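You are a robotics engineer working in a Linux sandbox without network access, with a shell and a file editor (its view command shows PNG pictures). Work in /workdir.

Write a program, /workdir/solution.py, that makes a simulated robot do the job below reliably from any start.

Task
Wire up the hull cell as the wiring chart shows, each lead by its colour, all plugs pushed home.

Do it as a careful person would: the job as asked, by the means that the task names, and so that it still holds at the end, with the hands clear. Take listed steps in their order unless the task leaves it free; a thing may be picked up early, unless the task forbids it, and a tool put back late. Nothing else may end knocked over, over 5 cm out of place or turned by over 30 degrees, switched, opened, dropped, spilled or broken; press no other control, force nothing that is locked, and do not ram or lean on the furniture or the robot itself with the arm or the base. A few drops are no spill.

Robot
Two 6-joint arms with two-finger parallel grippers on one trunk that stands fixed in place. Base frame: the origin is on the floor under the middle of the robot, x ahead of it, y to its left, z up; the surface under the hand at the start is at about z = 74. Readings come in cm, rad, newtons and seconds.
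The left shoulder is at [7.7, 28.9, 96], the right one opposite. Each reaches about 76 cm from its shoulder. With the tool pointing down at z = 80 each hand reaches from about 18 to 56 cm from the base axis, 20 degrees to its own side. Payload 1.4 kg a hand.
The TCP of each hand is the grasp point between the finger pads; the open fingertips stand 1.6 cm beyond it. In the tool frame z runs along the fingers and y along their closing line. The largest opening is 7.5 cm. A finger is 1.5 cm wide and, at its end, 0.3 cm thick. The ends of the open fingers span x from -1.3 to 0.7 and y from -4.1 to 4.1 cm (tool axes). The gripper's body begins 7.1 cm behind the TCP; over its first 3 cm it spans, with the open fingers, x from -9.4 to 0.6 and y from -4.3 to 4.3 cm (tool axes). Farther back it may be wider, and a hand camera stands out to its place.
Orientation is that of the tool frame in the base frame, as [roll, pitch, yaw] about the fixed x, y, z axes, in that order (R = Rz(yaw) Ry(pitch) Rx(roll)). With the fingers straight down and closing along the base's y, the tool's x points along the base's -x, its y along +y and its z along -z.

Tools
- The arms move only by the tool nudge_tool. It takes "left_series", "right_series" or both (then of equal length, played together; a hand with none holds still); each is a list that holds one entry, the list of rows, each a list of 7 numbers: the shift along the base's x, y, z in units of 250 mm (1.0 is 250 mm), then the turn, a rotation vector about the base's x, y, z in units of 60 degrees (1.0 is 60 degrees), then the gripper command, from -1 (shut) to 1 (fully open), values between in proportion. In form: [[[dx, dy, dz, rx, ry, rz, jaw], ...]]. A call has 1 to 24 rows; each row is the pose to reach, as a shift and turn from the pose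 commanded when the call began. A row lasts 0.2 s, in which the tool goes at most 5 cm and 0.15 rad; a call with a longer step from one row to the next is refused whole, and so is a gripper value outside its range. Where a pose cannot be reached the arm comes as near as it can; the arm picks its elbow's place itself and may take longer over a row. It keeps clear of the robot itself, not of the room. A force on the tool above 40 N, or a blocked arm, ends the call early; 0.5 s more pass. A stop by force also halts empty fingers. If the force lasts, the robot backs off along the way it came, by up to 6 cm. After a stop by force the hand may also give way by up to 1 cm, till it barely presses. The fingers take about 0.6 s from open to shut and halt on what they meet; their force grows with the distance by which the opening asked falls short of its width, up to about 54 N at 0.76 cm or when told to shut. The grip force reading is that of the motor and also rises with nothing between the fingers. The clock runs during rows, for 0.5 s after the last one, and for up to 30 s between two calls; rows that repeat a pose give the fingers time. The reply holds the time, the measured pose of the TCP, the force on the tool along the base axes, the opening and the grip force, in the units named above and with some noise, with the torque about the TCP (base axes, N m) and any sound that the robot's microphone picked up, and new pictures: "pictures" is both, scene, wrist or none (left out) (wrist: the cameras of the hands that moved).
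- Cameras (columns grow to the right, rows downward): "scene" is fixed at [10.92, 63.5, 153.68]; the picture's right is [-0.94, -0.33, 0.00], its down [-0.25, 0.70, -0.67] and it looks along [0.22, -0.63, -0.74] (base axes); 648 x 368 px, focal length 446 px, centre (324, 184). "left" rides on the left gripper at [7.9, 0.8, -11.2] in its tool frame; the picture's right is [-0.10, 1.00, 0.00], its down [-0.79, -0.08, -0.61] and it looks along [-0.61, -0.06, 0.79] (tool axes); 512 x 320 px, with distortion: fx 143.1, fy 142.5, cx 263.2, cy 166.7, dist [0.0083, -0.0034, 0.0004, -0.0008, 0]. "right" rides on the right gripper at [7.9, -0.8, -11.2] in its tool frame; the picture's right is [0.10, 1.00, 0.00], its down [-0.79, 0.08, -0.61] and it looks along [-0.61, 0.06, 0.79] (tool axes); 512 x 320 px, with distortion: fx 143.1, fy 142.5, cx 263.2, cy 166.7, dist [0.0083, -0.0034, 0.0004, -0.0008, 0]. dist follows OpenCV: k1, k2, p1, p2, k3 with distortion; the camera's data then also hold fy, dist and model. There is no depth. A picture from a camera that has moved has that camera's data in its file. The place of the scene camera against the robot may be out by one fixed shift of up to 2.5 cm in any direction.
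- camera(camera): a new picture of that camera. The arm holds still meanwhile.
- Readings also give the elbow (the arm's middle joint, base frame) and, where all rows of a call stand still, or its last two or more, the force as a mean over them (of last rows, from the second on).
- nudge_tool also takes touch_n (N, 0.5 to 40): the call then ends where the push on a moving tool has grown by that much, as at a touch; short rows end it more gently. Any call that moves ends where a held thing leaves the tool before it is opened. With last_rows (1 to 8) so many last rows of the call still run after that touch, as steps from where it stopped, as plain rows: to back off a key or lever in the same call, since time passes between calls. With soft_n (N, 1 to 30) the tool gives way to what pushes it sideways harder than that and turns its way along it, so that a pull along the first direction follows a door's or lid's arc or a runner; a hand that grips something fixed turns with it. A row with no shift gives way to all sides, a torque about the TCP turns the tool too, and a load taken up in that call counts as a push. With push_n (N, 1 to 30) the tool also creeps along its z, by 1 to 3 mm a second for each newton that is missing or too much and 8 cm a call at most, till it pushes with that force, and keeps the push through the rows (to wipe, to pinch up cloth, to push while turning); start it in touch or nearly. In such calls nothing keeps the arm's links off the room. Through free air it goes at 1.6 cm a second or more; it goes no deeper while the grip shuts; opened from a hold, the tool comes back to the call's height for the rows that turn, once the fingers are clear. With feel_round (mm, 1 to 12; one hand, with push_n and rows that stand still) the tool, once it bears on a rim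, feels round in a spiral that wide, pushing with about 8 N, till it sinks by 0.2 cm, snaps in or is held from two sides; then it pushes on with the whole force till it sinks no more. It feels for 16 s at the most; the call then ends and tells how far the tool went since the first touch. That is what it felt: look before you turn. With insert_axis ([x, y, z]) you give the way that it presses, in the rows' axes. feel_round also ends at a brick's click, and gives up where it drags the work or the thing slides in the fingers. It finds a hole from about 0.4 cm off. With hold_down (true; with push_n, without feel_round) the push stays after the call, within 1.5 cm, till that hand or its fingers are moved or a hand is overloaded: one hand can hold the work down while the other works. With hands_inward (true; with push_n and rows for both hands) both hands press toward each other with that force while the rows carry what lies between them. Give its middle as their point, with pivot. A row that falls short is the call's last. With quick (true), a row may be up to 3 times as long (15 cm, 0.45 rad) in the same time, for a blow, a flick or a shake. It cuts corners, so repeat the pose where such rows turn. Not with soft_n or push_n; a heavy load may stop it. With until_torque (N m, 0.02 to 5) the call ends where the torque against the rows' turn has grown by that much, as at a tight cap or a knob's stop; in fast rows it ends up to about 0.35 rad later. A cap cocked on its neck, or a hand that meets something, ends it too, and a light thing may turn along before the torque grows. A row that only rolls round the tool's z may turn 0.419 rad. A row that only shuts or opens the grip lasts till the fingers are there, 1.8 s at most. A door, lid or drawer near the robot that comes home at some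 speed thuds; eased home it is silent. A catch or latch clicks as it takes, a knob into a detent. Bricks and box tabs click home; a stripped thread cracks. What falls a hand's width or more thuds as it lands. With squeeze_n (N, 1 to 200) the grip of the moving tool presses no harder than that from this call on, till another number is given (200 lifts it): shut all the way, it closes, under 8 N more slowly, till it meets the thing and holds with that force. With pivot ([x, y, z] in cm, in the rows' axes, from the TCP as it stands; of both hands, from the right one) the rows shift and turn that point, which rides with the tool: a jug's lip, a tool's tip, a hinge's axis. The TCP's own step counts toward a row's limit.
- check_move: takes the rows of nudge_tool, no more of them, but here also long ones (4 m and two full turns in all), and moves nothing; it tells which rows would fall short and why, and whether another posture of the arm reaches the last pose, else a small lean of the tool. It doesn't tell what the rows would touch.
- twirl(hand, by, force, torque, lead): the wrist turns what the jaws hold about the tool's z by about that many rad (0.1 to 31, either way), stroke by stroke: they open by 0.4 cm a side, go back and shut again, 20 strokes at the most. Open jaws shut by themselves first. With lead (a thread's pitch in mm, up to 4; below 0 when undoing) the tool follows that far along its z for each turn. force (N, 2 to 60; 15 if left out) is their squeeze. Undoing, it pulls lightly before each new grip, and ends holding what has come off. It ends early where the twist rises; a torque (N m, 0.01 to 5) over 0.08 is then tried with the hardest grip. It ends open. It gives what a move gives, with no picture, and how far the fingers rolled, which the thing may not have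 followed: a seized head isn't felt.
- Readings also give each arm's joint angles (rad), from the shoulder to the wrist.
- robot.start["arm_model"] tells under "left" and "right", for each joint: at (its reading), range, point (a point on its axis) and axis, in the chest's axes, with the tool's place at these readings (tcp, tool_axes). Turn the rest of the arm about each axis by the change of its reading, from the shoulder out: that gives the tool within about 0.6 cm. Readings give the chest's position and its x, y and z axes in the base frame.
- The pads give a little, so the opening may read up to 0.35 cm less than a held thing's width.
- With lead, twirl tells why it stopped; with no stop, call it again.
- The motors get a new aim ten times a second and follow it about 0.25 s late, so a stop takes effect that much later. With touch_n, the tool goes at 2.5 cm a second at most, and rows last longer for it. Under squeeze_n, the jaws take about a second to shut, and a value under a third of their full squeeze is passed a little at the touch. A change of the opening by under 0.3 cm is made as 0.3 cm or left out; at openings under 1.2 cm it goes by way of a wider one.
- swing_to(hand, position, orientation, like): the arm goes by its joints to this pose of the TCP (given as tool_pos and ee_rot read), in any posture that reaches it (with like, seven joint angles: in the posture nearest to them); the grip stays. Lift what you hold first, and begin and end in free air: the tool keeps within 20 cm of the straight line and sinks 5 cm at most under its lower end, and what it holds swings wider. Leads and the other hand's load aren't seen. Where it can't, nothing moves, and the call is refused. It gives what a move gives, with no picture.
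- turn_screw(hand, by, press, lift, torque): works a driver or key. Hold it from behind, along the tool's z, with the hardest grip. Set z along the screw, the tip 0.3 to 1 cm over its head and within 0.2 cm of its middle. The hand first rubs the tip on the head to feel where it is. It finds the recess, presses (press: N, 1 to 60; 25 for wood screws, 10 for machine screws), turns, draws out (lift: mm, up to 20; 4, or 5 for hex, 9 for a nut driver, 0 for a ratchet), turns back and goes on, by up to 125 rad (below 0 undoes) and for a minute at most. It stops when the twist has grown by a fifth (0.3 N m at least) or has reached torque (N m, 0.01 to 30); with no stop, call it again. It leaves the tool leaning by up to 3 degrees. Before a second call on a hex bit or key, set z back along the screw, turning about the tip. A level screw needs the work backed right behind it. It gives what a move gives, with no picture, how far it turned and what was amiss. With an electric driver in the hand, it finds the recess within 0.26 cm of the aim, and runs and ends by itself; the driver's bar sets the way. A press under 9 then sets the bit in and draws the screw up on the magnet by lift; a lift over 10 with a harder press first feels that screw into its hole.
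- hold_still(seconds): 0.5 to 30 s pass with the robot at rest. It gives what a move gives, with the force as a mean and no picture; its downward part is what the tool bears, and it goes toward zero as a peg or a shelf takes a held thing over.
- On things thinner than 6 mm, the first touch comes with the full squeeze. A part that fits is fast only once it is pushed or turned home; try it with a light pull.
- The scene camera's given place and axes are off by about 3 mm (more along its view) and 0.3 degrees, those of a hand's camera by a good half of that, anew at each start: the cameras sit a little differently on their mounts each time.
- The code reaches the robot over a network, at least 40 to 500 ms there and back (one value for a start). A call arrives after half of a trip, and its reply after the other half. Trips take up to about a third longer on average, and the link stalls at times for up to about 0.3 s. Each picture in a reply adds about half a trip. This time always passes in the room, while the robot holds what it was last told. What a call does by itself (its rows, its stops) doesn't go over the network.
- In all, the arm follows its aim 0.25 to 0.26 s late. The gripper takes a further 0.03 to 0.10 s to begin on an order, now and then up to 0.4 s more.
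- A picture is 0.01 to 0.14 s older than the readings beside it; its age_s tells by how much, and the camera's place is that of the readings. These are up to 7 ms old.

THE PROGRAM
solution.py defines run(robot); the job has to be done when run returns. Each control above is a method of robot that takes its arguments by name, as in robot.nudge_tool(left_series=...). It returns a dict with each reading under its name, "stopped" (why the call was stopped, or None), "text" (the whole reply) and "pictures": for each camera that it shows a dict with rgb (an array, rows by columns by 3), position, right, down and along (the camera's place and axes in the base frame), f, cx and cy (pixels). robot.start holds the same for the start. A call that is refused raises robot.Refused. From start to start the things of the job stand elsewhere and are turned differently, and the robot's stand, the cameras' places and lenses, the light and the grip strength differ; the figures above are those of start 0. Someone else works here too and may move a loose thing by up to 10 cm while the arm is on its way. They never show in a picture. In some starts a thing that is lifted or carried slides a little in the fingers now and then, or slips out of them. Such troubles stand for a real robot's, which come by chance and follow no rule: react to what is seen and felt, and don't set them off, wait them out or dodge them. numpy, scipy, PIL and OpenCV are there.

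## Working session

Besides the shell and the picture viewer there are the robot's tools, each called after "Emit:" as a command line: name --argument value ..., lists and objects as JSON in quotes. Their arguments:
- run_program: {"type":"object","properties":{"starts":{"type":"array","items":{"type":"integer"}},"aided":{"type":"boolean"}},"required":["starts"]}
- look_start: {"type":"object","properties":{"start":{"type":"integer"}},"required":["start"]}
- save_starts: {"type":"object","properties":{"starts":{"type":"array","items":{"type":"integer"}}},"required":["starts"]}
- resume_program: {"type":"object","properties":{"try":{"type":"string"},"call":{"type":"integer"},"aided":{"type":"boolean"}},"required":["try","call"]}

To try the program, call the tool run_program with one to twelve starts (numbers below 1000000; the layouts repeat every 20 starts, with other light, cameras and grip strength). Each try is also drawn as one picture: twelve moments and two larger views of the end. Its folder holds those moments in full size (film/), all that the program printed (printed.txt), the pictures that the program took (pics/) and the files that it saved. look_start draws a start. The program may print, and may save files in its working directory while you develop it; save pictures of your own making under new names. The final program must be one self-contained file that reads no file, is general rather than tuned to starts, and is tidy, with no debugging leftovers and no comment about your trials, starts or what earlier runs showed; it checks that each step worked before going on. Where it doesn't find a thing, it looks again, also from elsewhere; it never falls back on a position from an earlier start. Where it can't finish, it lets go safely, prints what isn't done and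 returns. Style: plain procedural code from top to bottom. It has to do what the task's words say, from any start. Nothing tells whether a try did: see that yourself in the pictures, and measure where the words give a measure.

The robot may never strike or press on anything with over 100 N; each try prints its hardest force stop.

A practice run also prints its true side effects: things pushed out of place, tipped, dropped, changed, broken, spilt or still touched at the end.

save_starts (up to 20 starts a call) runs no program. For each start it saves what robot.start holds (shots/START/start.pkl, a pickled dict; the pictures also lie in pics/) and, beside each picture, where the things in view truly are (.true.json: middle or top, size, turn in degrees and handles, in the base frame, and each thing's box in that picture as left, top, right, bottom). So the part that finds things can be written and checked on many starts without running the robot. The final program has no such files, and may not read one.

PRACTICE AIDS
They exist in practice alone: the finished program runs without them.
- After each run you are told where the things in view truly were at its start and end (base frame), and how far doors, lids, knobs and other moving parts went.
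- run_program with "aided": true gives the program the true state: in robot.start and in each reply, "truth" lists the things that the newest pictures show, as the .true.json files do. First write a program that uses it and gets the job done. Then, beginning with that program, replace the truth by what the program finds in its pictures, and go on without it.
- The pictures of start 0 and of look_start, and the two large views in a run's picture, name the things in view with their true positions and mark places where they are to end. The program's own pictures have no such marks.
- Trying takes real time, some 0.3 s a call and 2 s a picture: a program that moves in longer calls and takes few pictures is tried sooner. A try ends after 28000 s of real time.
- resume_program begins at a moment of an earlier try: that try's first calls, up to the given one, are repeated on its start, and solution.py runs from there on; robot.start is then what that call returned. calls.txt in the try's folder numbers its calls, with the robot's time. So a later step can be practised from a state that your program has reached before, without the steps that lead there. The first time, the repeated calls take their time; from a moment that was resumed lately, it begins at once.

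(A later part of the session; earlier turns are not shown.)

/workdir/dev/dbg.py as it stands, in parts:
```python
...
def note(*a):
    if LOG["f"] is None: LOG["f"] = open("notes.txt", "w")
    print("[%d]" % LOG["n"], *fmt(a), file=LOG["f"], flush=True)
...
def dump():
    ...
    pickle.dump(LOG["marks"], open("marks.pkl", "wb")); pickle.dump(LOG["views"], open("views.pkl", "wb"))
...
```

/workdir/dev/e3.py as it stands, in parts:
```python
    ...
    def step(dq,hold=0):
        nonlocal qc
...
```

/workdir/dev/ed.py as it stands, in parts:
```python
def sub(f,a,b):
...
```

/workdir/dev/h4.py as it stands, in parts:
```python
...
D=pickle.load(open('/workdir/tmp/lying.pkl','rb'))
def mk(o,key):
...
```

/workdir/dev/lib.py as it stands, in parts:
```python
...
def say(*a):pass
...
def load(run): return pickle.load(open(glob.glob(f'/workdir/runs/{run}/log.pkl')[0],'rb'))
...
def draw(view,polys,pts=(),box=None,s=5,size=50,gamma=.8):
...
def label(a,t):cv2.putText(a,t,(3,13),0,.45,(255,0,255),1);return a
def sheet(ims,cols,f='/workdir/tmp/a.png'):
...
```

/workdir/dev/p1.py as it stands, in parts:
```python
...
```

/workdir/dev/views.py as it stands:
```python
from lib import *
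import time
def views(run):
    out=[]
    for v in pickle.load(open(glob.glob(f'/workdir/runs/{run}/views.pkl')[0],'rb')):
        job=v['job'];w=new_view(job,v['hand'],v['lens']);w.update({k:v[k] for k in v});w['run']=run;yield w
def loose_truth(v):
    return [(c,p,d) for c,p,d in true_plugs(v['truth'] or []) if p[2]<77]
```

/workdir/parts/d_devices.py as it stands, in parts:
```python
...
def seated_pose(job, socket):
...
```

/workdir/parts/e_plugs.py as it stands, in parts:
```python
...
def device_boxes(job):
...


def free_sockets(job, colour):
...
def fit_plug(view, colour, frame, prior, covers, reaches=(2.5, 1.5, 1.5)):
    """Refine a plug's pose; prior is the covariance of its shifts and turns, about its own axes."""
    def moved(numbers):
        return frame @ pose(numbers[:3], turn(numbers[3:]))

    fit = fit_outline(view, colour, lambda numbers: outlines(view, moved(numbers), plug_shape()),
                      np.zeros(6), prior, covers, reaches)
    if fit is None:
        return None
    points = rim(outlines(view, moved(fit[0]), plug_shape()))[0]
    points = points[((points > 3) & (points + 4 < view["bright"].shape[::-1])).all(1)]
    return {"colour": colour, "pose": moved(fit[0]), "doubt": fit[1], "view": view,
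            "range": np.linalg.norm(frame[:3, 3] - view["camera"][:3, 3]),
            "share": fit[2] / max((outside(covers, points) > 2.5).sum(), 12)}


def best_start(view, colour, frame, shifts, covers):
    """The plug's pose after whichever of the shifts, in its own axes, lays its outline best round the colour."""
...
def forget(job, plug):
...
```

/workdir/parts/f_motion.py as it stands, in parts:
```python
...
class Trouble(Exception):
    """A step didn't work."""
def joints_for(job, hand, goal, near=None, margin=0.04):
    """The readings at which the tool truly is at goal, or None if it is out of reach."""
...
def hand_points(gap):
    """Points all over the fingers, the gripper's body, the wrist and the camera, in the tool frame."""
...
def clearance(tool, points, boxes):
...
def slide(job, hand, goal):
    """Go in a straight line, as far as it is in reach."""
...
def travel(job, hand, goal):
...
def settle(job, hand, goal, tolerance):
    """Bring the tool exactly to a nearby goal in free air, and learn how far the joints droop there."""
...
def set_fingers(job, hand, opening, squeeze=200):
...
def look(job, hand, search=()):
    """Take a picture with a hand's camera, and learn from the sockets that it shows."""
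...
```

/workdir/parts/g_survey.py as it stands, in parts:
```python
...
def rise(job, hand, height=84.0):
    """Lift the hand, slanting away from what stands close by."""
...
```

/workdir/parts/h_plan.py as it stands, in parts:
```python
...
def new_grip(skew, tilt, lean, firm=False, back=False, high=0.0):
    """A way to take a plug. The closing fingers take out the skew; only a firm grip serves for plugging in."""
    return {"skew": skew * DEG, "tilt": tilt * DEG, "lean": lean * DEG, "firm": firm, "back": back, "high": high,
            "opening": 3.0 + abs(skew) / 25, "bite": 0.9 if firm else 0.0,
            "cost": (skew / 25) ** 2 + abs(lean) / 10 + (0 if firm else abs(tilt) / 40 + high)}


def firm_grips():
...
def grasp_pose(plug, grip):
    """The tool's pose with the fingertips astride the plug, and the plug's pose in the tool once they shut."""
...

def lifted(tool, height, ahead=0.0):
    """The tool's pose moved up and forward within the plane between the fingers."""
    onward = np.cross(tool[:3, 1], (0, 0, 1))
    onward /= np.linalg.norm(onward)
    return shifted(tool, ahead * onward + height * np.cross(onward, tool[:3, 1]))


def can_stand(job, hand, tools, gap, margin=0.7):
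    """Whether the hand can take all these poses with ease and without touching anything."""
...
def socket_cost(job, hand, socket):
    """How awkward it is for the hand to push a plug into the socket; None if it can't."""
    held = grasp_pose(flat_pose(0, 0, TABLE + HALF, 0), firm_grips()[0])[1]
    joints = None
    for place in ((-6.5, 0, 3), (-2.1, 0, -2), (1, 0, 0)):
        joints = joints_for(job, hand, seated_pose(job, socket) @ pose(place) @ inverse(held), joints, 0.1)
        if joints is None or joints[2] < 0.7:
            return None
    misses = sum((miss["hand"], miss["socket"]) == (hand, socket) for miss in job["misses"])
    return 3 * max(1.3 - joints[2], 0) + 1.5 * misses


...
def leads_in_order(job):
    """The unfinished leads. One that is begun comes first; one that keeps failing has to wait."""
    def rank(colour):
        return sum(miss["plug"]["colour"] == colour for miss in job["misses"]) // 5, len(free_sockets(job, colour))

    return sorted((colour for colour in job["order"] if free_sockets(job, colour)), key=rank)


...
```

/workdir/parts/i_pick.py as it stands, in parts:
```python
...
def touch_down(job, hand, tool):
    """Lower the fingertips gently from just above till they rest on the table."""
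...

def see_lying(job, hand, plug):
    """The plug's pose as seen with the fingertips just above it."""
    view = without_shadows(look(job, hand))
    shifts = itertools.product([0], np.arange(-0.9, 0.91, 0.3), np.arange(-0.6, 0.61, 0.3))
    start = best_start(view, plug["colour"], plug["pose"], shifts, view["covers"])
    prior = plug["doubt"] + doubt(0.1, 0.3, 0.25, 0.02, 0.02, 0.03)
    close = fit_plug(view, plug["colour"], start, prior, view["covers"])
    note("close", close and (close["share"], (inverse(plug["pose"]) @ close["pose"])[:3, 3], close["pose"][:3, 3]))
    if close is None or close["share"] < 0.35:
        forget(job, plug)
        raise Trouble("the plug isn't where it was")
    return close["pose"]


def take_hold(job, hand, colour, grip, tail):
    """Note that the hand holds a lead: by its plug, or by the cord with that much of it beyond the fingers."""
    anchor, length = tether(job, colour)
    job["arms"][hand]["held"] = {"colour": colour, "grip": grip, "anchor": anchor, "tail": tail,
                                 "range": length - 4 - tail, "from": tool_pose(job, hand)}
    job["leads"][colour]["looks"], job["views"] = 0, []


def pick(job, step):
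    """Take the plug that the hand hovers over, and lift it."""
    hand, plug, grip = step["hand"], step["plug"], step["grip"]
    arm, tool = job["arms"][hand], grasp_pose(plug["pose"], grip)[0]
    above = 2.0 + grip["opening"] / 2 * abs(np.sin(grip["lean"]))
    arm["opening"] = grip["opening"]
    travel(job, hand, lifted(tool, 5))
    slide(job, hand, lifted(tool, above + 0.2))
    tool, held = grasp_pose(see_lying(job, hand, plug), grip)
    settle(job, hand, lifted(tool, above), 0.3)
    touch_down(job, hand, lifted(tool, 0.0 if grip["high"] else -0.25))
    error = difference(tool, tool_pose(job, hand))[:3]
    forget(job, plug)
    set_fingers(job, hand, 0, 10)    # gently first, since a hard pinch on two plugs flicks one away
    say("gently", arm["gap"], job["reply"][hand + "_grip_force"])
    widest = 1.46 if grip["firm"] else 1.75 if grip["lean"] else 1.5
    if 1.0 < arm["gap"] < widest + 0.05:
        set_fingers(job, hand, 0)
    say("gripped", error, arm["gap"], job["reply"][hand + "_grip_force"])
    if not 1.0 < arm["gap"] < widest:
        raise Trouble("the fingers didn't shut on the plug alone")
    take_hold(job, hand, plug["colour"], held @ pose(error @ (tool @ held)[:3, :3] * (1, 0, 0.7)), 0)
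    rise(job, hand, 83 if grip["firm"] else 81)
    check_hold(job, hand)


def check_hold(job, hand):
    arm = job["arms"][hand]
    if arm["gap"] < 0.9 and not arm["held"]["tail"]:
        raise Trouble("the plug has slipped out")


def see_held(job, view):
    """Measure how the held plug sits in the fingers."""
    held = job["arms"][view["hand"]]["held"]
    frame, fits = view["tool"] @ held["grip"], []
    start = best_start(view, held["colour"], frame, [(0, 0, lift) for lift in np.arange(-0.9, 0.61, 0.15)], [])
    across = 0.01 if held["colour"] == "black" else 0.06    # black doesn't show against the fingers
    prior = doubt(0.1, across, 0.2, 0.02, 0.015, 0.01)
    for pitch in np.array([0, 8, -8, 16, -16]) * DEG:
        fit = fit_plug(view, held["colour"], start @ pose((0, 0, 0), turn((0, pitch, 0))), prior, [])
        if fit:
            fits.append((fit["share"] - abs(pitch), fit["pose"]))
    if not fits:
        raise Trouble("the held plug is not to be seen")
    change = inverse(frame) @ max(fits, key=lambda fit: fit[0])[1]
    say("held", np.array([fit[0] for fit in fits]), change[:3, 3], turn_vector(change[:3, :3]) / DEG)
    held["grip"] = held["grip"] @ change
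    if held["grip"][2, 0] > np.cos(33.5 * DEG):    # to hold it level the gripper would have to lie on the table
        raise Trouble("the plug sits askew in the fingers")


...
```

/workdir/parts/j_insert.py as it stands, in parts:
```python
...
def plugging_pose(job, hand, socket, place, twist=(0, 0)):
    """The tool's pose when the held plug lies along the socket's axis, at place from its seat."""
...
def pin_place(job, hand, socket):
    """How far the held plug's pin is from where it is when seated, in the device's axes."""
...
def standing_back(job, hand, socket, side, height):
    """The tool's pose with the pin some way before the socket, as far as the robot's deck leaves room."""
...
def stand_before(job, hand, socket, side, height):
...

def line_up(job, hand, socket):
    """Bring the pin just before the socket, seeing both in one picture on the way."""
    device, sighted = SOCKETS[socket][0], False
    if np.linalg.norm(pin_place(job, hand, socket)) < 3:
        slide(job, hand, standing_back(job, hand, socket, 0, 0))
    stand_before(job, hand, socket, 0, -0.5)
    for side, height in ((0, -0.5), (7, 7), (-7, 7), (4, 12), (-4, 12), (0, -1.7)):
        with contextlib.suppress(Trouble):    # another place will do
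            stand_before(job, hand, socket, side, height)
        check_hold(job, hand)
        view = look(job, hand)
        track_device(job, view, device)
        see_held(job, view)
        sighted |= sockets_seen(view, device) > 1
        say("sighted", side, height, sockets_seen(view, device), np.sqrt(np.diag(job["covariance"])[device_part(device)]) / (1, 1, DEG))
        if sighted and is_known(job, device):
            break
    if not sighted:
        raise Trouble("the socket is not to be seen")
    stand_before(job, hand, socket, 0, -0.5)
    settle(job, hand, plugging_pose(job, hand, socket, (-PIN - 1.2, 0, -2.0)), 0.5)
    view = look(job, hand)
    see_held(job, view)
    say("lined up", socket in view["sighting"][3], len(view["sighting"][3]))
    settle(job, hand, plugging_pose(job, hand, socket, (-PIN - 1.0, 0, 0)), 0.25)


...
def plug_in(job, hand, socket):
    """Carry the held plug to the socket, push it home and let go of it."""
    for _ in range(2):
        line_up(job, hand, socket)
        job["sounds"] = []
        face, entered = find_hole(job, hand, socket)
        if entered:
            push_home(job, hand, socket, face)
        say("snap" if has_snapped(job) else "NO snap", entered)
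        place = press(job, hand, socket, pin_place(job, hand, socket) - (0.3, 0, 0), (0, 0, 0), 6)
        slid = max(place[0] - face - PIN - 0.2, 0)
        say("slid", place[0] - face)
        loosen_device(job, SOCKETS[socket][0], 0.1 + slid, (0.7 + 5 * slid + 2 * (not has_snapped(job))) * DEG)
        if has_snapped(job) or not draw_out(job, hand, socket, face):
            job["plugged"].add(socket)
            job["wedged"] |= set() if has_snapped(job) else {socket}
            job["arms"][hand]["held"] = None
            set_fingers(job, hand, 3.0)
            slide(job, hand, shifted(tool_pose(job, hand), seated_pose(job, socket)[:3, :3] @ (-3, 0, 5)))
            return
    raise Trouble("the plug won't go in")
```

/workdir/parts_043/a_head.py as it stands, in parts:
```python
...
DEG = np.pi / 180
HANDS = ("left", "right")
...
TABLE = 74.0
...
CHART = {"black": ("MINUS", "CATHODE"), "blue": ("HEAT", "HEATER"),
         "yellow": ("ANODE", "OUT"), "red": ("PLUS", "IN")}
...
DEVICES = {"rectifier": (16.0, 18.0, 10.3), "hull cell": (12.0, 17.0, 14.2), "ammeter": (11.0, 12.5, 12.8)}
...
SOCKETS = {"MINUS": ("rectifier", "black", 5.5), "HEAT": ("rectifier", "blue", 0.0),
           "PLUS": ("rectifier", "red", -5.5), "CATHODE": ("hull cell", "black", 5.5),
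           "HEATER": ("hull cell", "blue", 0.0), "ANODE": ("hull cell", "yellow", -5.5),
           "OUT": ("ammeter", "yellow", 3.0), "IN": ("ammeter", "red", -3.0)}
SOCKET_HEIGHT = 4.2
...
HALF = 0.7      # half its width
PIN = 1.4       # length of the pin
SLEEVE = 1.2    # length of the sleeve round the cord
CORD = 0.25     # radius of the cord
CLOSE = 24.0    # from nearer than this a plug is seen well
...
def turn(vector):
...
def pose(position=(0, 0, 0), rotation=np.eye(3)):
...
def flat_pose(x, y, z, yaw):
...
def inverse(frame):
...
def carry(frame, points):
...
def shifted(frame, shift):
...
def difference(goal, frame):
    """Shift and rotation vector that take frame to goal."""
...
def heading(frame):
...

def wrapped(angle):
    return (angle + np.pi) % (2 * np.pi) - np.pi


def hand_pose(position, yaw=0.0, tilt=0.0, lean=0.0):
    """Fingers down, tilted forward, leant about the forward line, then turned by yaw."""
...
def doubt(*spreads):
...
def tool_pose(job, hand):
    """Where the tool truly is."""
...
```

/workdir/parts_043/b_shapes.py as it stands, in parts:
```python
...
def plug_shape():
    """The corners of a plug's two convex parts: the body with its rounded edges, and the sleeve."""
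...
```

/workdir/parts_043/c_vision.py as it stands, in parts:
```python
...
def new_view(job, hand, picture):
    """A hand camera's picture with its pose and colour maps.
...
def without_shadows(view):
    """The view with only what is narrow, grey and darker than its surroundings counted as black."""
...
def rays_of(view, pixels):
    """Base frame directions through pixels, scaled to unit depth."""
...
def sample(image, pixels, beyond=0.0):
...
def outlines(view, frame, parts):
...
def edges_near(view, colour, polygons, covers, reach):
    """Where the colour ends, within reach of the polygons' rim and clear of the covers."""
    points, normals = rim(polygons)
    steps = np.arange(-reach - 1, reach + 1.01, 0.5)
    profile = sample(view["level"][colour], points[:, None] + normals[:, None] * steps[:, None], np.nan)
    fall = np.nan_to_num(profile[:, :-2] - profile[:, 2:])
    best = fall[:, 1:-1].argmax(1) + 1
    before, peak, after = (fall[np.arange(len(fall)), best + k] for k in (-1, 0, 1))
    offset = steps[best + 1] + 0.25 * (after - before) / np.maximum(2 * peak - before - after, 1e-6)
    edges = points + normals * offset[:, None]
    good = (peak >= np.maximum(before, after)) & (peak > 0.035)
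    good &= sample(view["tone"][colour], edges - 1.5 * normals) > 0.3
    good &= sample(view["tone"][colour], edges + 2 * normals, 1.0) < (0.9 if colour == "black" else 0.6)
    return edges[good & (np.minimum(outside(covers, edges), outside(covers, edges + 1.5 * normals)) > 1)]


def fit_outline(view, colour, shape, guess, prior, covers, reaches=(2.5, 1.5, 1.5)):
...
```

View /workdir/tmp/a.png

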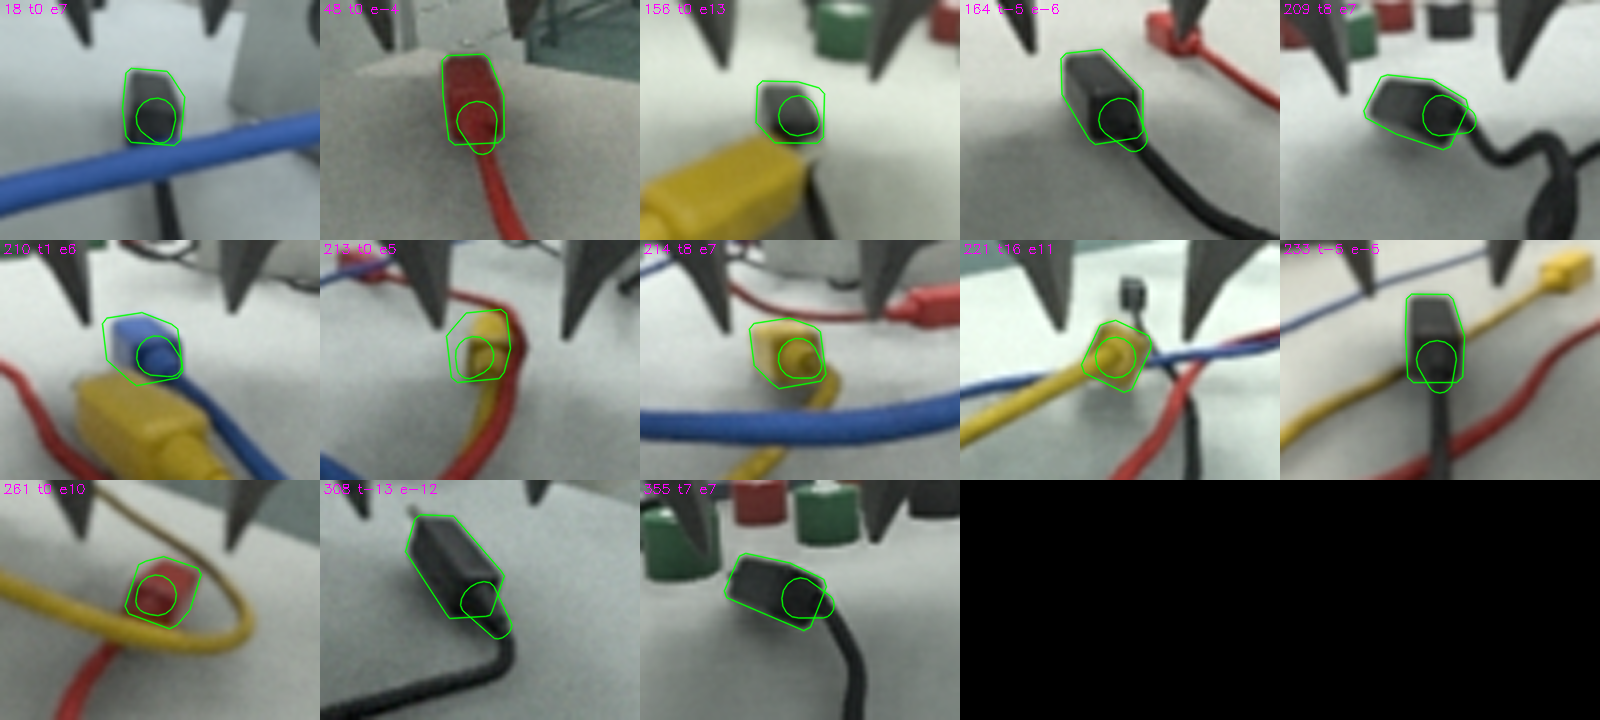

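```bash
cd /workdir; cp -r parts parts_044; cat dev/ed.py; cat > dev/e50.py <<'E'
from ed import *
sub('c','''    good &= sample(view["tone"][colour], edges + 2 * normals, 1.0) < (0.9 if colour == "black" else 0.6)
''','''    good &= sample(view["tone"][colour], edges + 2 * normals, 1.0) < (0.9 if colour == "black" else 0.6)
    for other in view.get("hiders", ()):
        good &= sample(view["tone"][other], edges + 2 * normals) < 0.4
''')
sub('e','''"doubt": fit[1], "view": view,
''','''"doubt": fit[1], "view": view, "edges": fit[2],
''')
sub('i_pick','''def see_lying(job, hand, plug):
    """The plug's pose as seen with the fingertips just above it."""
    view = without_shadows(look(job, hand))
    shifts = itertools.product([0], np.arange(-0.9, 0.91, 0.3), np.arange(-0.6, 0.61, 0.3))
    start = best_start(view, plug["colour"], plug["pose"], shifts, view["covers"])
    prior = plug["doubt"] + doubt(0.1, 0.3, 0.25, 0.02, 0.02, 0.03)
    close = fit_plug(view, plug["colour"], start, prior, view["covers"])
    note("close", close and (close["share"], (inverse(plug["pose"]) @ close["pose"])[:3, 3], close["pose"][:3, 3]))
    if close is None or close["share"] < 0.35:
        forget(job, plug)
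        raise Trouble("the plug isn't where it was")
    return close["pose"]
''','''def propped(plug, pitch, roll):
    """The pose of the plug, as it was seen from above, if it rests on the table with this pitch and roll."""
    spot, eye = plug["pose"][:3, 3], plug["view"]["camera"][:3, 3]
    frame = pose(spot, turn((0, 0, heading(plug["pose"]))) @ turn((0, pitch, 0)) @ turn((roll, 0, 0)))
    depth = TABLE - carry(frame, np.vstack(plug_shape()))[:, 2].min()
    return shifted(frame, depth * (eye - spot) / (eye[2] - spot[2]))


def fit_lying(view, plug):
    """The plug as a close view shows it, or None. It mostly lies flat, but a cord may prop it up or twist it."""
    def fit(view, frame, prior):
        shifts = itertools.product([0], np.arange(-0.9, 0.91, 0.3), np.arange(-0.6, 0.61, 0.3))
        start = best_start(view, plug["colour"], frame, shifts, view["covers"])
        return fit_plug(view, plug["colour"], start, prior, view["covers"])

    narrow, wide = plug["doubt"] + doubt(0.1, 0.3, 0.25, 0.02, 0.02, 0.03), doubt(0.3, 0.3, 0.25, 0.15, 0.1, 0.05)
    wary = dict(view, hiders=set(CHART) - {plug["colour"], "black"})
    stances = [(-28, 0), (-14, 0), (0, 0), *itertools.product((6, 16), (0, 28, -28))]
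    fits = [fit(wary, propped(plug, pitch * DEG, roll * DEG), wide) for pitch, roll in stances]
    best = max(filter(None, fits), key=lambda fit: fit["edges"] * fit["share"], default=None)
    flat = fit(wary, plug["pose"], narrow)
    note("lying", flat and (flat["edges"], flat["share"], nose_down(flat["pose"]) / DEG), best and (best["edges"], best["share"], nose_down(best["pose"]) / DEG))
    if best and best["share"] > 0.65 and (not flat or best["edges"] * best["share"] > 1.25 * flat["edges"] * flat["share"]):
        return best
    return fit(view, plug["pose"], narrow)
''')
sub('a','''def wrapped(angle):''','''def nose_down(frame):
    return -np.arcsin(frame[2, 0])


def wrapped(angle):''')
E
PYTHONPATH=dev:$PYTHONPATH python dev/e50.py; cat > dev/h5.py <<'E'
from h4 import *
N=[]
lib.note=lambda *a:N.append(a)
def one(k):
    o=D[k];tr=90-o['t']['tilt']
    v=mk(o,'close');p=dict(o['plug'],view=o['hover']);f=fit_lying(v,p)
    return k,tr,N[-1][1],N[-1][2],f and nose_down(f['pose'])/DEG,f and f['pose'][2,3]
from multiprocessing import Pool
R=Pool(2).map(one,range(len(D)));pickle.dump(R,open('/workdir/tmp/h5.pkl','wb'))
for k,tr,a,b,e,z in R:
    if e is None or abs(e-tr)>4 or abs(tr)>4: print(k,D[k]['run'],D[k]['plug']['colour'],'true',tr,'flat',np.array(a),'wide',np.array(b),'->',e and round(e))
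print(np.percentile([e-tr for k,tr,a,b,e,z in R if e is not None],[1,5,25,50,75,95,99]),np.percentile([b[2]-tr for k,tr,a,b,e,z in R if b is not None],[1,5,25,50,75,95,99]))
E
time python dev/h5.py | head -60
```

```text
def sub(f,a,b):
    import glob
    f=glob.glob('/workdir/parts/'+f+'*')[0];s=open(f).read();assert s.count(a)==1,(f,a,s.count(a));open(f,'w').write(s.replace(a,b))
97 035_start0 blue true 0 flat [45.    0.69  0.05] wide [50.    0.79  4.14] -> 4
112 035_start12 yellow true 1 flat [54.    0.73 -3.42] wide [56.    0.81 -2.19] -> -4
164 035_start7 black true -5 flat [72.    0.91 -5.22] wide [76.    0.94 -5.74] -> -5
209 042_start23 black true 8 flat [34.    0.4  -0.99] wide [64.    0.86  6.51] -> 7
214 042_start23 yellow true 8 flat [33.    0.45  1.08] wide [44.    0.73  7.63] -> 8
220 042_start25 yellow true 4 flat [33.    0.45 -1.34] wide [38.    0.55  0.58] -> 0
221 042_start25 yellow true 16 flat [33.    0.57  6.48] wide [47.    0.85 11.49] -> 11
233 042_start30 black true -5 flat [61.    0.9  -4.68] wide [63.    0.9  -5.22] -> -5
308 043_start28 black true -13 flat [ 81.     0.88 -11.4 ] wide [ 83.     0.87 -12.59] -> -11
355 043_start43 black true 7 flat [47.    0.59  1.85] wide [69.    0.93  6.46] -> 6
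374 043_start57 yellow true 0 flat [52.    0.66 -8.83] wide [52.    0.73 -3.03] -> -8
[-3.3  -2.23 -1.02 -0.22  0.4   1.45  2.85] [-3.77 -2.8  -0.99 -0.02  0.8   1.98  3.25]
real	2m8.653s
user	4m12.912s
sys	0m0.426s
```

```bash
cd /workdir; cat > dev/h6.py <<'E'
from views import *
import lib,json
R=pickle.load(open('/workdir/tmp/h5.pkl','rb'));print('flat share',np.percentile([a[1] if a else 0 for k,tr,a,b,e,z in R],[0,1,3,10,50]))
D=pickle.load(open('/workdir/tmp/lying.pkl','rb'))
N=[];lib.note=lambda *a:N.append(a);ims=[]
for run,n,col,px,yaw,gap,lean in (('044_start103',178,'black',(248,178),0,3,0),('044_start103',191,'black',(245,179),20,4,0),('044_start103',320,'black',(244,184),-15,3.5,0),('044_start102',662,'yellow',(246,170),0,3,-15)):
    f=glob.glob(f'/workdir/runs/{run}/pics/{n:03d}_*.png')[0];hand=f.split('_')[-1][:-4]
    o=[o for o in D if o['close']['hand']==hand][0]
    lens=dict(o['close']['lens'],rgb=cv2.imread(f)[...,::-1]);J=json.load(open(f[:-4]+'.json'))
    tool=hand_pose((30,0,77.4),0,46*DEG,lean*DEG);lib.tool_pose=lambda j,h:tool
    v=new_view({'arms':{hand:{'gap':gap,'mount':o['mount']}}},hand,lens);v['covers']=[];v=without_shadows(v)
    r=rays_of(v,[(511-px[0],319-px[1])])[0];spot=v['camera'][:3,3]+r/np.linalg.norm(r)*15.4;print(spot)
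    tool=shifted(tool,(0,0,75.2-spot[2]));v.update(tool=tool,camera=tool@o['mount']);spot[2]=75.2
    eye=spot+(-12,0,16);spot=spot+(spot-eye)*.5/16
    p={'colour':col,'pose':flat_pose(*spot,yaw*DEG),'doubt':doubt(.1,.1,.1,.04,.05,.05),'view':{'camera':pose(eye)}}
    g=fit_lying(v,p);print(run,n,N[-1],nose_down(g['pose'])/DEG)
    ims.append(label(draw(v,outlines(v,g['pose'],plug_shape()),s=5,size=40,gamma=.6),str(n)))
sheet(ims,4)
E
python dev/h6.py
```

```text
flat share [0.34 0.45 0.59 0.71 0.86]
[31.17  0.04 75.19]
044_start103 178 ('lying', (29, np.float64(0.43283582089552236), np.float64(0.8767477700108538)), (50, np.float64(0.9259259259259259), np.float64(15.56122669641739))) 15.56122669641739
[31.16  0.36 75.11]
044_start103 191 ('lying', (42, np.float64(0.5060240963855421), np.float64(-3.9308012377134336)), (42, np.float64(0.5526315789473685), np.float64(2.743402797656159))) -3.9308012377134336
[31.01  0.51 74.63]
044_start103 320 ('lying', (26, np.float64(0.35135135135135137), np.float64(3.182677250018955)), (36, np.float64(0.5901639344262295), np.float64(20.314813145043317))) 3.182677250018955
[31.42 -0.08 75.88]
044_start102 662 ('lying', (36, np.float64(0.5373134328358209), np.float64(-4.179258099106004)), (65, np.float64(0.7831325301204819), np.float64(-17.37712021741598))) -17.37712021741598
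```

View /workdir/tmp/a.png

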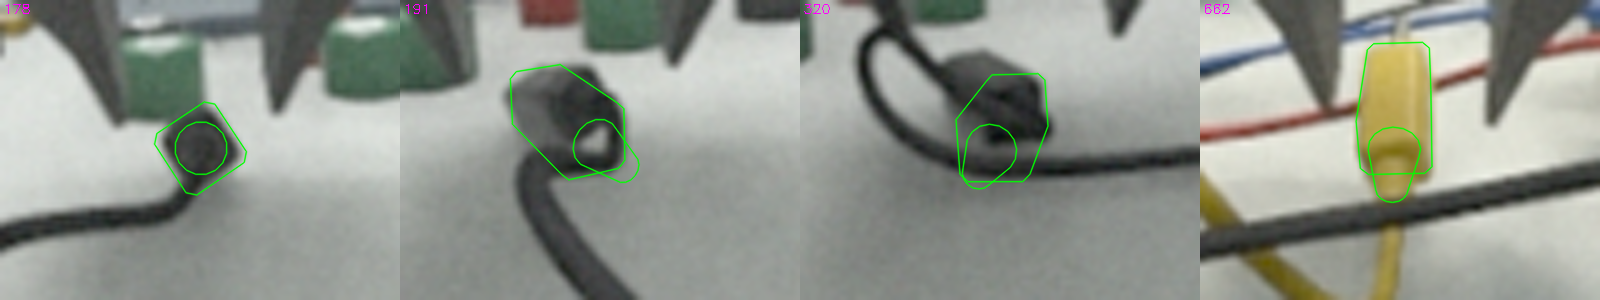

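```bash
cd /workdir; cat > dev/h7.py <<'E'
from views import *
import lib
H=[o for o in pickle.load(open('/workdir/tmp/held.pkl','rb')) if o['run'][:2]=='04' or o['first']]
def one(k):
    o=H[k];held=o['held'];lib.tool_pose=lambda j,h:o['tool']
    view=new_view({'arms':{o['hand']:{'gap':o['gap'],'mount':o['mount']}}},o['hand'],o['lens'])
    frame=view['tool']@held['grip'];tr=90-o['t']['tilt']
    start = best_start(view, held["colour"], frame, [(0, 0, lift) for lift in np.arange(-0.9, 0.61, 0.15)], [])
    prior = doubt(0.1, 0.01 if held["colour"] == "black" else 0.06, 0.2, 0.02, 0.015, 0.01);F=[]
    for pitch in np.array([0, 8, -8, 16, -16]) * DEG:
        f=fit_plug(view, held["colour"], start @ pose((0, 0, 0), turn((0, pitch, 0))), prior, [])
        F.append((f['share'],f['edges'],abs(pitch),nose_down(f['pose'])/DEG-tr) if f else (-9,0,0,99))
    return o['first'],nose_down(frame)/DEG-tr,np.array(F)
from multiprocessing import Pool
R=Pool(2).map(one,range(len(H)));pickle.dump(R,open('/workdir/tmp/h7.pkl','wb'))
E
python dev/h7.py; cat > dev/h8.py <<'E'
from lib import *
R=pickle.load(open('/workdir/tmp/h7.pkl','rb'))
for first in (True,False):
  S=[r for r in R if r[0]==first];P=[.5,2,5,25,50,75,95,98,99.5]
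  print(len(S),'prior',np.percentile([r[1] for r in S],P),np.mean([abs(r[1])>3.5 for r in S]))
  for name,f in [('s-%g'%w,lambda F,w=w:F[:,0]-w*F[:,2]) for w in (1,1.5,2,3,99)]+[('e-%g'%w,lambda F,w=w:F[:,1]/60-w*F[:,2]) for w in (.5,1,2)]:
    e=np.array([r[2][np.argmax(f(r[2])),3] for r in S]);print(name,np.percentile(e,P),'%.3f'%np.mean(abs(e)>3.5))
E
python dev/h8.py
```

```text
379 prior [-9.71 -5.85 -2.97 -0.92  0.18  1.08  2.41  3.96  5.23] 0.07651715039577836
s-1 [-10.02  -4.02  -1.92  -0.3    0.72   1.58   4.51   5.58   9.6 ] 0.100
s-1.5 [-10.02  -4.08  -2.09  -0.39   0.55   1.38   3.16   4.17   5.65] 0.063
s-2 [-10.02  -5.31  -2.59  -0.44   0.49   1.29   2.9    3.94   5.52] 0.061
s-3 [-10.02  -6.04  -2.84  -0.5    0.47   1.25   2.77   3.66   4.92] 0.061
s-99 [-10.02  -6.04  -2.84  -0.5    0.47   1.25   2.77   3.66   4.92] 0.061
e-0.5 [-15.31 -11.24  -8.12  -0.54   0.43   1.32   3.89   5.43  10.5 ] 0.161
e-1 [-10.87  -6.77  -3.36  -0.47   0.47   1.27   2.9    3.94   5.65] 0.077
e-2 [-10.02  -6.04  -2.84  -0.5    0.47   1.25   2.77   3.66   4.92] 0.061
277 prior [-10.49  -8.22  -2.    -0.09   0.72   1.8    5.19  10.    20.11] 0.12274368231046931
s-1 [-9.83 -4.05 -1.91 -0.14  0.73  1.71  4.53 13.03 23.23] 0.101
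s-1.5 [-9.83 -4.05 -1.91 -0.14  0.73  1.71  4.35  8.79 20.1 ] 0.097
s-2 [-10.15  -8.38  -2.01  -0.15   0.72   1.71   4.35   8.79  20.1 ] 0.108
s-3 [-10.15  -8.38  -2.01  -0.15   0.72   1.71   4.35   8.79  20.1 ] 0.108
s-99 [-10.15  -8.38  -2.01  -0.15   0.72   1.71   4.35   8.79  20.1 ] 0.108
e-0.5 [-9.96 -7.76 -3.16 -0.18  0.72  1.69  3.86  5.96 23.23] 0.108
e-1 [-9.96 -4.05 -1.91 -0.15  0.72  1.68  3.86  5.96 23.23] 0.087
e-2 [-10.15  -8.38  -2.01  -0.15   0.72   1.71   4.35   8.79  20.1 ] 0.108
```

```bash
cd /workdir; cat > dev/e51.py <<'E'
from ed import *
s=open('/workdir/parts/i_pick.py').read()
a=s.index('def fit_lying');b=s.index('def take_hold')
s=s[:a]+'''def fit_lying(view, plug):
    """The plug as a close view shows it, or None. It mostly lies flat, but a cord may prop it up or twist it."""
    def fit(frame, prior):
        shifts = itertools.product([0], np.arange(-0.9, 0.91, 0.3), np.arange(-0.6, 0.61, 0.3))
        start = best_start(view, plug["colour"], frame, shifts, view["covers"])
        return fit_plug(view, plug["colour"], start, prior, view["covers"])

    flat = fit(plug["pose"], plug["doubt"] + doubt(0.1, 0.3, 0.25, 0.02, 0.02, 0.03))
    stances = [(-28, 0), (-14, 0), (0, 0), *itertools.product((6, 16), (0, 28, -28))]
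    fits = [fit(propped(plug, *np.radians(stance)), doubt(0.3, 0.3, 0.25, 0.15, 0.1, 0.05)) for stance in stances]
    fits = [flat] + [other for other in fits if other and other["share"] > 0.6]
    note("lying", [other and (round(other["edges"] * other["share"]), round(nose_down(other["pose"]) / DEG)) for other in fits])
    return max(fits, key=lambda other: other["edges"] * other["share"] * (1.25 if other is flat else 1) if other else 0)


def see_lying(job, hand, plug):
    """The plug's pose as seen with the fingertips just above it."""
    view = dict(without_shadows(look(job, hand)), hiders=set(CHART) - {plug["colour"], "black"})
    close = fit_lying(view, plug)
    note("close", close and (close["share"], (inverse(plug["pose"]) @ close["pose"])[:3, 3], close["pose"][:3, 3]))
    if close is None or close["share"] < 0.3:
        forget(job, plug)
        raise Trouble("the plug isn't where it was")
    return close["pose"]


def suited_grip(job, hand, lying, grip):
    """The grip, tilted and leant along with a plug that doesn't lie flat, as far as there is room."""
    dip, twist = nose_down(lying), roll_of(lying) * (-1 if grip["back"] else 1)
    tilts = [grip["tilt"] - dip] * bool(grip["firm"] and dip > 4 * DEG) + [grip["tilt"]]
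    leans = [0.5 * twist] * bool(abs(twist) > 20 * DEG) + [grip["lean"]]
    for tilt, lean in itertools.product(tilts, leans):
        suited = dict(grip, tilt=tilt, lean=lean)
        tool = grasp_pose(lying, suited)[0]
        if suited == grip or can_stand(job, hand, [tool, lifted(tool, 3)], grip["opening"]):
            return suited
    return grip


def just_above(tool, grip):
    return lifted(tool, 2.0 + grip["opening"] / 2 * abs(np.sin(grip["lean"])))


'''+s[b:]
open('/workdir/parts/i_pick.py','w').write(s)
sub('a','''def wrapped(angle):''','''def roll_of(frame):
    """How far a square body is turned about its x from resting on a face."""
    return wrapped(4 * np.arctan2(frame[2, 1], frame[2, 2])) / 4


def wrapped(angle):''')
sub('i_pick','''"range": length - 4 - tail, "from": tool_pose(job, hand)}''','''"range": length - 4 - tail, "from": tool_pose(job, hand),
                                 "dips": False, "levelled": False}''')
sub('i_pick','''    above = 2.0 + grip["opening"] / 2 * abs(np.sin(grip["lean"]))
    arm["opening"] = grip["opening"]
    travel(job, hand, lifted(tool, 5))
    slide(job, hand, lifted(tool, above + 0.2))
    tool, held = grasp_pose(see_lying(job, hand, plug), grip)
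    settle(job, hand, lifted(tool, above), 0.3)
''','''    arm["opening"] = grip["opening"]
    travel(job, hand, lifted(tool, 5))
    slide(job, hand, just_above(lifted(tool, 0.2), grip))
    lying = see_lying(job, hand, plug)
    grip = suited_grip(job, hand, lying, grip)
    say("lies", nose_down(lying) / DEG, roll_of(lying) / DEG, lying[2, 3], "SUITED" * (grip != step["grip"]), grip["tilt"] / DEG, grip["lean"] / DEG)
    tool, held = grasp_pose(lying, grip)
    settle(job, hand, just_above(tool, grip), 0.3)
''')
sub('i_pick','''    if 1.0 < arm["gap"] < widest + 0.05:
''','''    if 1.0 < arm["gap"] < (2.0 if abs(roll_of(lying)) > 20 * DEG else widest + 0.05):
''')
sub('i_pick','''    rise(job, hand, 83 if grip["firm"] else 81)
    check_hold(job, hand)
''','''    rise(job, hand, 83 if grip["firm"] else 81)
    check_hold(job, hand)
    if step["socket"]:
        check_pitch(arm["held"])


def check_pitch(held):
    """Note whether the plug points downward in the fingers; it is then taken as it will be once it is levelled.

    Seen from behind, a plug that points far down looks like a level one that sits high.
    """
    change = inverse(usual_grip()) @ held["grip"]
    dip, bite = nose_down(change), pose((-BITE, 0, 0))
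    if dip < -8 * DEG:    # the fingers would meet the panel
        raise Trouble("the plug points upward in the fingers")
    if dip > 8 * DEG:
        held["grip"] = held["grip"] @ bite @ pose(rotation=turn((0, -dip, 0))) @ inverse(bite)
    held["dips"] |= dip > 8 * DEG or (change[2, 3] > 0.35 and not held["levelled"])
    note("pitch", dip / DEG, change[:3, 3], held["dips"])
''')
sub('i_pick','''fit["share"] - abs(pitch)''','''fit["share"] - 1.5 * abs(pitch)''')
sub('i_pick','''    if held["grip"][2, 0] > np.cos(33.5 * DEG):    # to hold it level the gripper would have to lie on the table
        raise Trouble("the plug sits askew in the fingers")
''','''    check_pitch(held)
''')
sub('a','''CORD = 0.25 ''','''BITE = 0.9      # how far behind the body's middle a plug is gripped for plugging in
CORD = 0.25 ''')
sub('h','''"bite": 0.9 if firm''','''"bite": BITE if firm''')
sub('h','''def lifted(tool''','''def usual_grip():
    """The pose in the tool of a plug that was taken firmly as it lay flat."""
    return grasp_pose(flat_pose(0, 0, TABLE + HALF, 0), firm_grips()[0])[1]


def lifted(tool''')
sub('h','''    held = grasp_pose(flat_pose(0, 0, TABLE + HALF, 0), firm_grips()[0])[1]
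    joints = None
    for place in ((-6.5, 0, 3), (-2.1, 0, -2), (1, 0, 0)):
        joints = joints_for(job, hand, seated_pose(job, socket) @ pose(place) @ inverse(held), joints, 0.1)
        if joints is None or joints[2] < 0.7:
            return None
''','''    neighbours = [box for device, box in zip(DEVICES, device_boxes(job)) if device != SOCKETS[socket][0]]
    joints = None
    for place in ((-6.5, 0, 3), (-2.1, 0, -2), (1, 0, 0)):
        tool = seated_pose(job, socket) @ pose(place) @ inverse(usual_grip())
        joints = joints_for(job, hand, tool, joints, 0.1)
        if joints is None or joints[2] < 0.7 or clearance(tool, hand_points(2 * HALF), neighbours) < -1.5:
            return None
''')
sub('j','''def line_up(job, hand, socket):
    """Bring the pin just before the socket, seeing both in one picture on the way."""
    device, sighted = SOCKETS[socket][0], False
    if np.linalg.norm(pin_place(job, hand, socket)) < 3:
        slide(job, hand, standing_back(job, hand, socket, 0, 0))
    stand_before(job, hand, socket, 0, -0.5)
''','''def level_plug(job, hand, socket):
    """Hold the plug loosely and draw its pin over the table, which brings it level if it points downward."""
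    for back in (7, 8.5, 5.5, 10):
        tools = [plugging_pose(job, hand, socket, (ahead - back - PIN, 0, height - SOCKET_HEIGHT), (30, 0))
                 for ahead, height in ((1.5, 5), (1.5, 1.8), (0, 0.15))]
        if can_stand(job, hand, tools, 2 * HALF):
            travel(job, hand, tools[0])
            settle(job, hand, tools[1], 0.3)
            set_fingers(job, hand, 0, 10)
            touch_down(job, hand, tools[2])
            say("LEVEL", back, difference(tools[2], tool_pose(job, hand))[:3])
            set_fingers(job, hand, 0)
            slide(job, hand, tools[0])
            check_hold(job, hand)
            break
    job["arms"][hand]["held"].update(dips=False, levelled=True)


def sight_socket(job, hand, socket):
    """See the device's sockets and the held plug in one picture."""
    device, sighted = SOCKETS[socket][0], False
    stand_before(job, hand, socket, 0, -0.5)
''')
sub('j','''    stand_before(job, hand, socket, 0, -0.5)
    settle(job, hand, plugging_pose(job, hand, socket, (-PIN - 1.2, 0, -2.0)), 0.5)
    view = look(job, hand)
    see_held(job, view)
    say("lined up", socket in view["sighting"][3], len(view["sighting"][3]))
    settle(job, hand, plugging_pose(job, hand, socket, (-PIN - 1.0, 0, 0)), 0.25)
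''','''

def line_up(job, hand, socket):
    """Bring the plug level before the socket, with the pin just clear of the panel."""
    held = job["arms"][hand]["held"]
    if np.linalg.norm(pin_place(job, hand, socket)) < 3:
        slide(job, hand, standing_back(job, hand, socket, 0, 0))
    sight_socket(job, hand, socket)
    for _ in range(3):
        if held["dips"]:
            level_plug(job, hand, socket)
        stand_before(job, hand, socket, 0, -0.5)
        settle(job, hand, plugging_pose(job, hand, socket, (-PIN - 1.2, 0, -2.0)), 0.5)
        see_held(job, look(job, hand))
        say("lined up", socket in job["view"]["sighting"][3], len(job["view"]["sighting"][3]))
        if not held["dips"]:
            return settle(job, hand, plugging_pose(job, hand, socket, (-PIN - 1.0, 0, 0)), 0.25)
        slide(job, hand, standing_back(job, hand, socket, 0, 0))
    raise Trouble("the plug points downward in the fingers")
''')
sub('j','''            return
    raise Trouble("the plug won't go in")''','''            return
        job["arms"][hand]["held"]["dips"] = True    # it may do so unseen
    raise Trouble("the plug won't go in")''')
sub('h','''    """The unfinished leads. One that is begun comes first; one that keeps failing has to wait."""
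    def rank(colour):
        return sum(miss["plug"]["colour"] == colour for miss in job["misses"]) // 5, len(free_sockets(job, colour))

    return sorted((colour for colour in job["order"] if free_sockets(job, colour)), key=rank)
''','''    """The unfinished leads. One that is begun comes first; one that keeps failing has to wait, and is given up."""
    misses = {colour: [miss for miss in job["misses"] if miss["plug"]["colour"] == colour] for colour in CHART}
    setbacks = {colour: job["leads"][colour]["shifts"] + sum(4 if miss["socket"] else 1 for miss in misses[colour])
                for colour in CHART}
    colours = [colour for colour in job["order"] if free_sockets(job, colour) and setbacks[colour] < 26]
    return sorted(colours, key=lambda colour: (len(misses[colour]) // 5, len(free_sockets(job, colour))))
''')
E
PYTHONPATH=dev:$PYTHONPATH python dev/e51.py; cat > dev/h9.py <<'E'
from views import *
import lib
for d in sorted(glob.glob('/workdir/runs/04[23]_*')):
    job=pickle.load(open(d+'/marks.pkl','rb'))[0][2];out=[]
    for s in SOCKETS:
        nb=[box for device, box in zip(DEVICES, device_boxes(job)) if device != SOCKETS[s][0]]
        out.append(min(clearance(seated_pose(job,s)@pose(p)@inverse(usual_grip()),hand_points(1.4),nb) for p in ((-6.5, 0, 3), (-2.1, 0, -2), (1, 0, 0))))
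    lev=[]
    for s in SOCKETS:
        for h in HANDS:
            if socket_cost(job,h,s) is None: continue
            job['arms'][h]['held']={'grip':usual_grip()}
            ok=[b for b in (7,8.5,5.5,10) if can_stand(job,h,[plugging_pose(job,h,s,(a-b-PIN,0,z-SOCKET_HEIGHT),(30,0)) for a,z in ((1.5,5),(1.5,1.8),(0,.15))],1.4)]
            lev.append(ok[0] if ok else s[:2]+h[0])
    print(d[-7:],'%.1f'%min(out),[x for x in lev if x!=7])
E
python dev/h9.py; python dev/p1.py 044_start102 560 900 2
```

```text
start20 3.2 [8.5, 10]
start21 2.2 ['PLr', 10]
start22 2.7 ['MIr', 'OUl']
start23 1.7 ['CAr']
start25 3.0 [10, 'OUl']
start29 1.3 ['HEr', 'HEl']
start30 0.5 ['OUr']
start31 2.6 ['PLr', 8.5]
start33 0.9 ['PLr', 10, 10]
start35 1.4 [10, 10]
start36 2.0 ['CAr', 8.5]
start37 2.9 [5.5, 'OUl']
start24 1.7 []
start26 3.1 [8.5, 10]
start27 2.9 ['OUl']
start28 1.9 []
start32 0.0 ['HEr', 'OUr']
start34 1.6 ['CAr']
start40 3.2 [8.5, 10]
start41 2.1 ['PLr', 10]
start42 2.7 ['MIr', 10]
start43 1.7 ['CAr']
start45 3.0 [8.5, 'OUl']
start57 2.8 [5.5, 'OUl']
338 338 14
```

View /workdir/tmp/a.png

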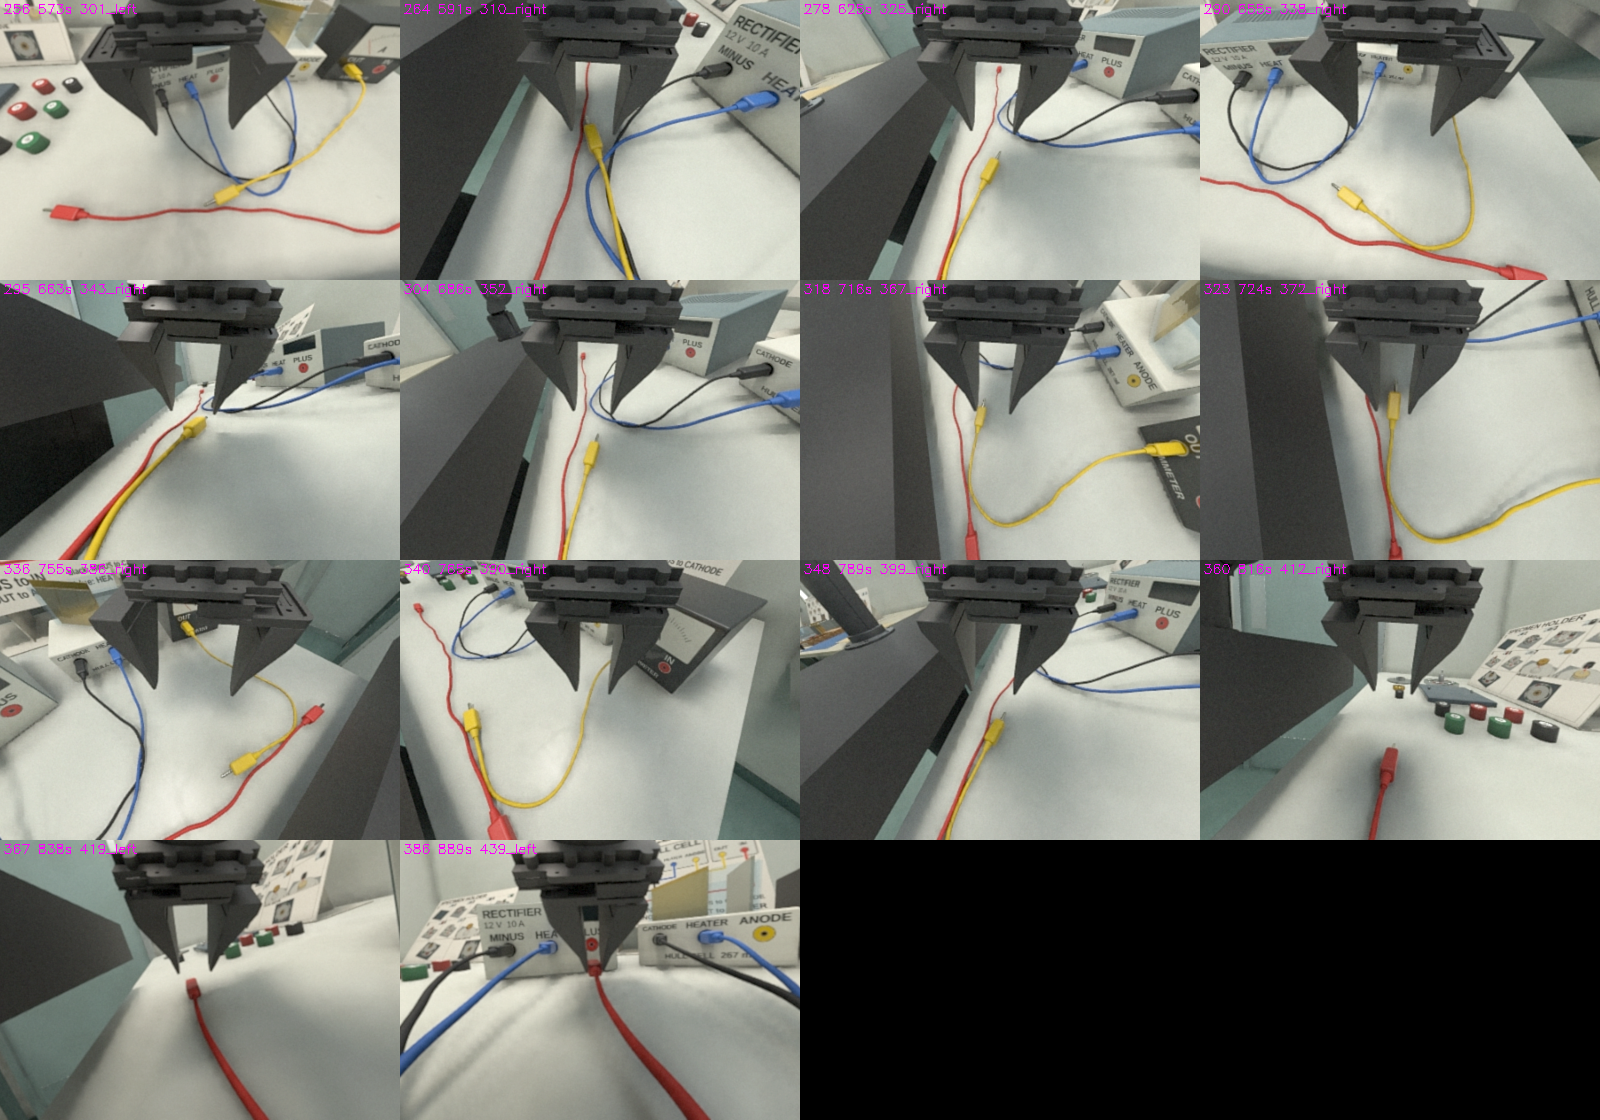

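```bash
cd /workdir; awk '$1>=264 && $1<=352 {printf "%s:%.1f%s ", $1,$2-p,($4=="nudge_tool"?"":substr($4,1,3))} {p=$2}' runs/044_start102/calls.txt; echo; python dev/p1.py 044_start102 620 795 1
```

```text
264:0.1cam 265:4.2 266:3.8 267:4.6 268:3.0 269:1.2 270:1.4 271:4.7 272:1.2 273:4.6 274:1.4 275:1.8 276:0.1cam 277:1.9 278:0.1cam 279:2.5 280:1.2 281:0.1cam 282:3.7 283:4.4 284:2.5 285:1.3 286:1.9 287:5.6 288:5.4 289:1.2 290:0.1cam 291:4.4 292:0.1cam 293:2.2 294:1.2 295:0.1cam 296:3.8 297:4.4 298:2.8 299:1.2 300:1.6 301:4.5 302:0.2cam 303:4.1 304:0.1cam 305:2.8 306:1.2 307:0.1cam 308:4.0 309:4.8 310:2.9 311:1.2 312:1.4 313:2.6 314:1.2 315:4.9 316:1.4 317:1.8 318:0.1cam 319:2.6 320:0.1cam 321:3.5 322:1.4 323:0.0cam 324:3.8 325:4.8 326:2.4 327:1.2 328:1.4 329:2.5 330:1.2 331:4.8 332:1.4 333:1.8 334:0.1cam 335:5.6 336:0.1cam 337:6.1 338:0.1cam 339:4.0 340:0.1cam 341:4.2 342:5.4 343:1.6 344:0.1cam 345:5.8 346:1.6 347:4.8 348:0.1cam 349:2.4 350:1.2 351:0.0cam 352:3.8 
338 338 19
```

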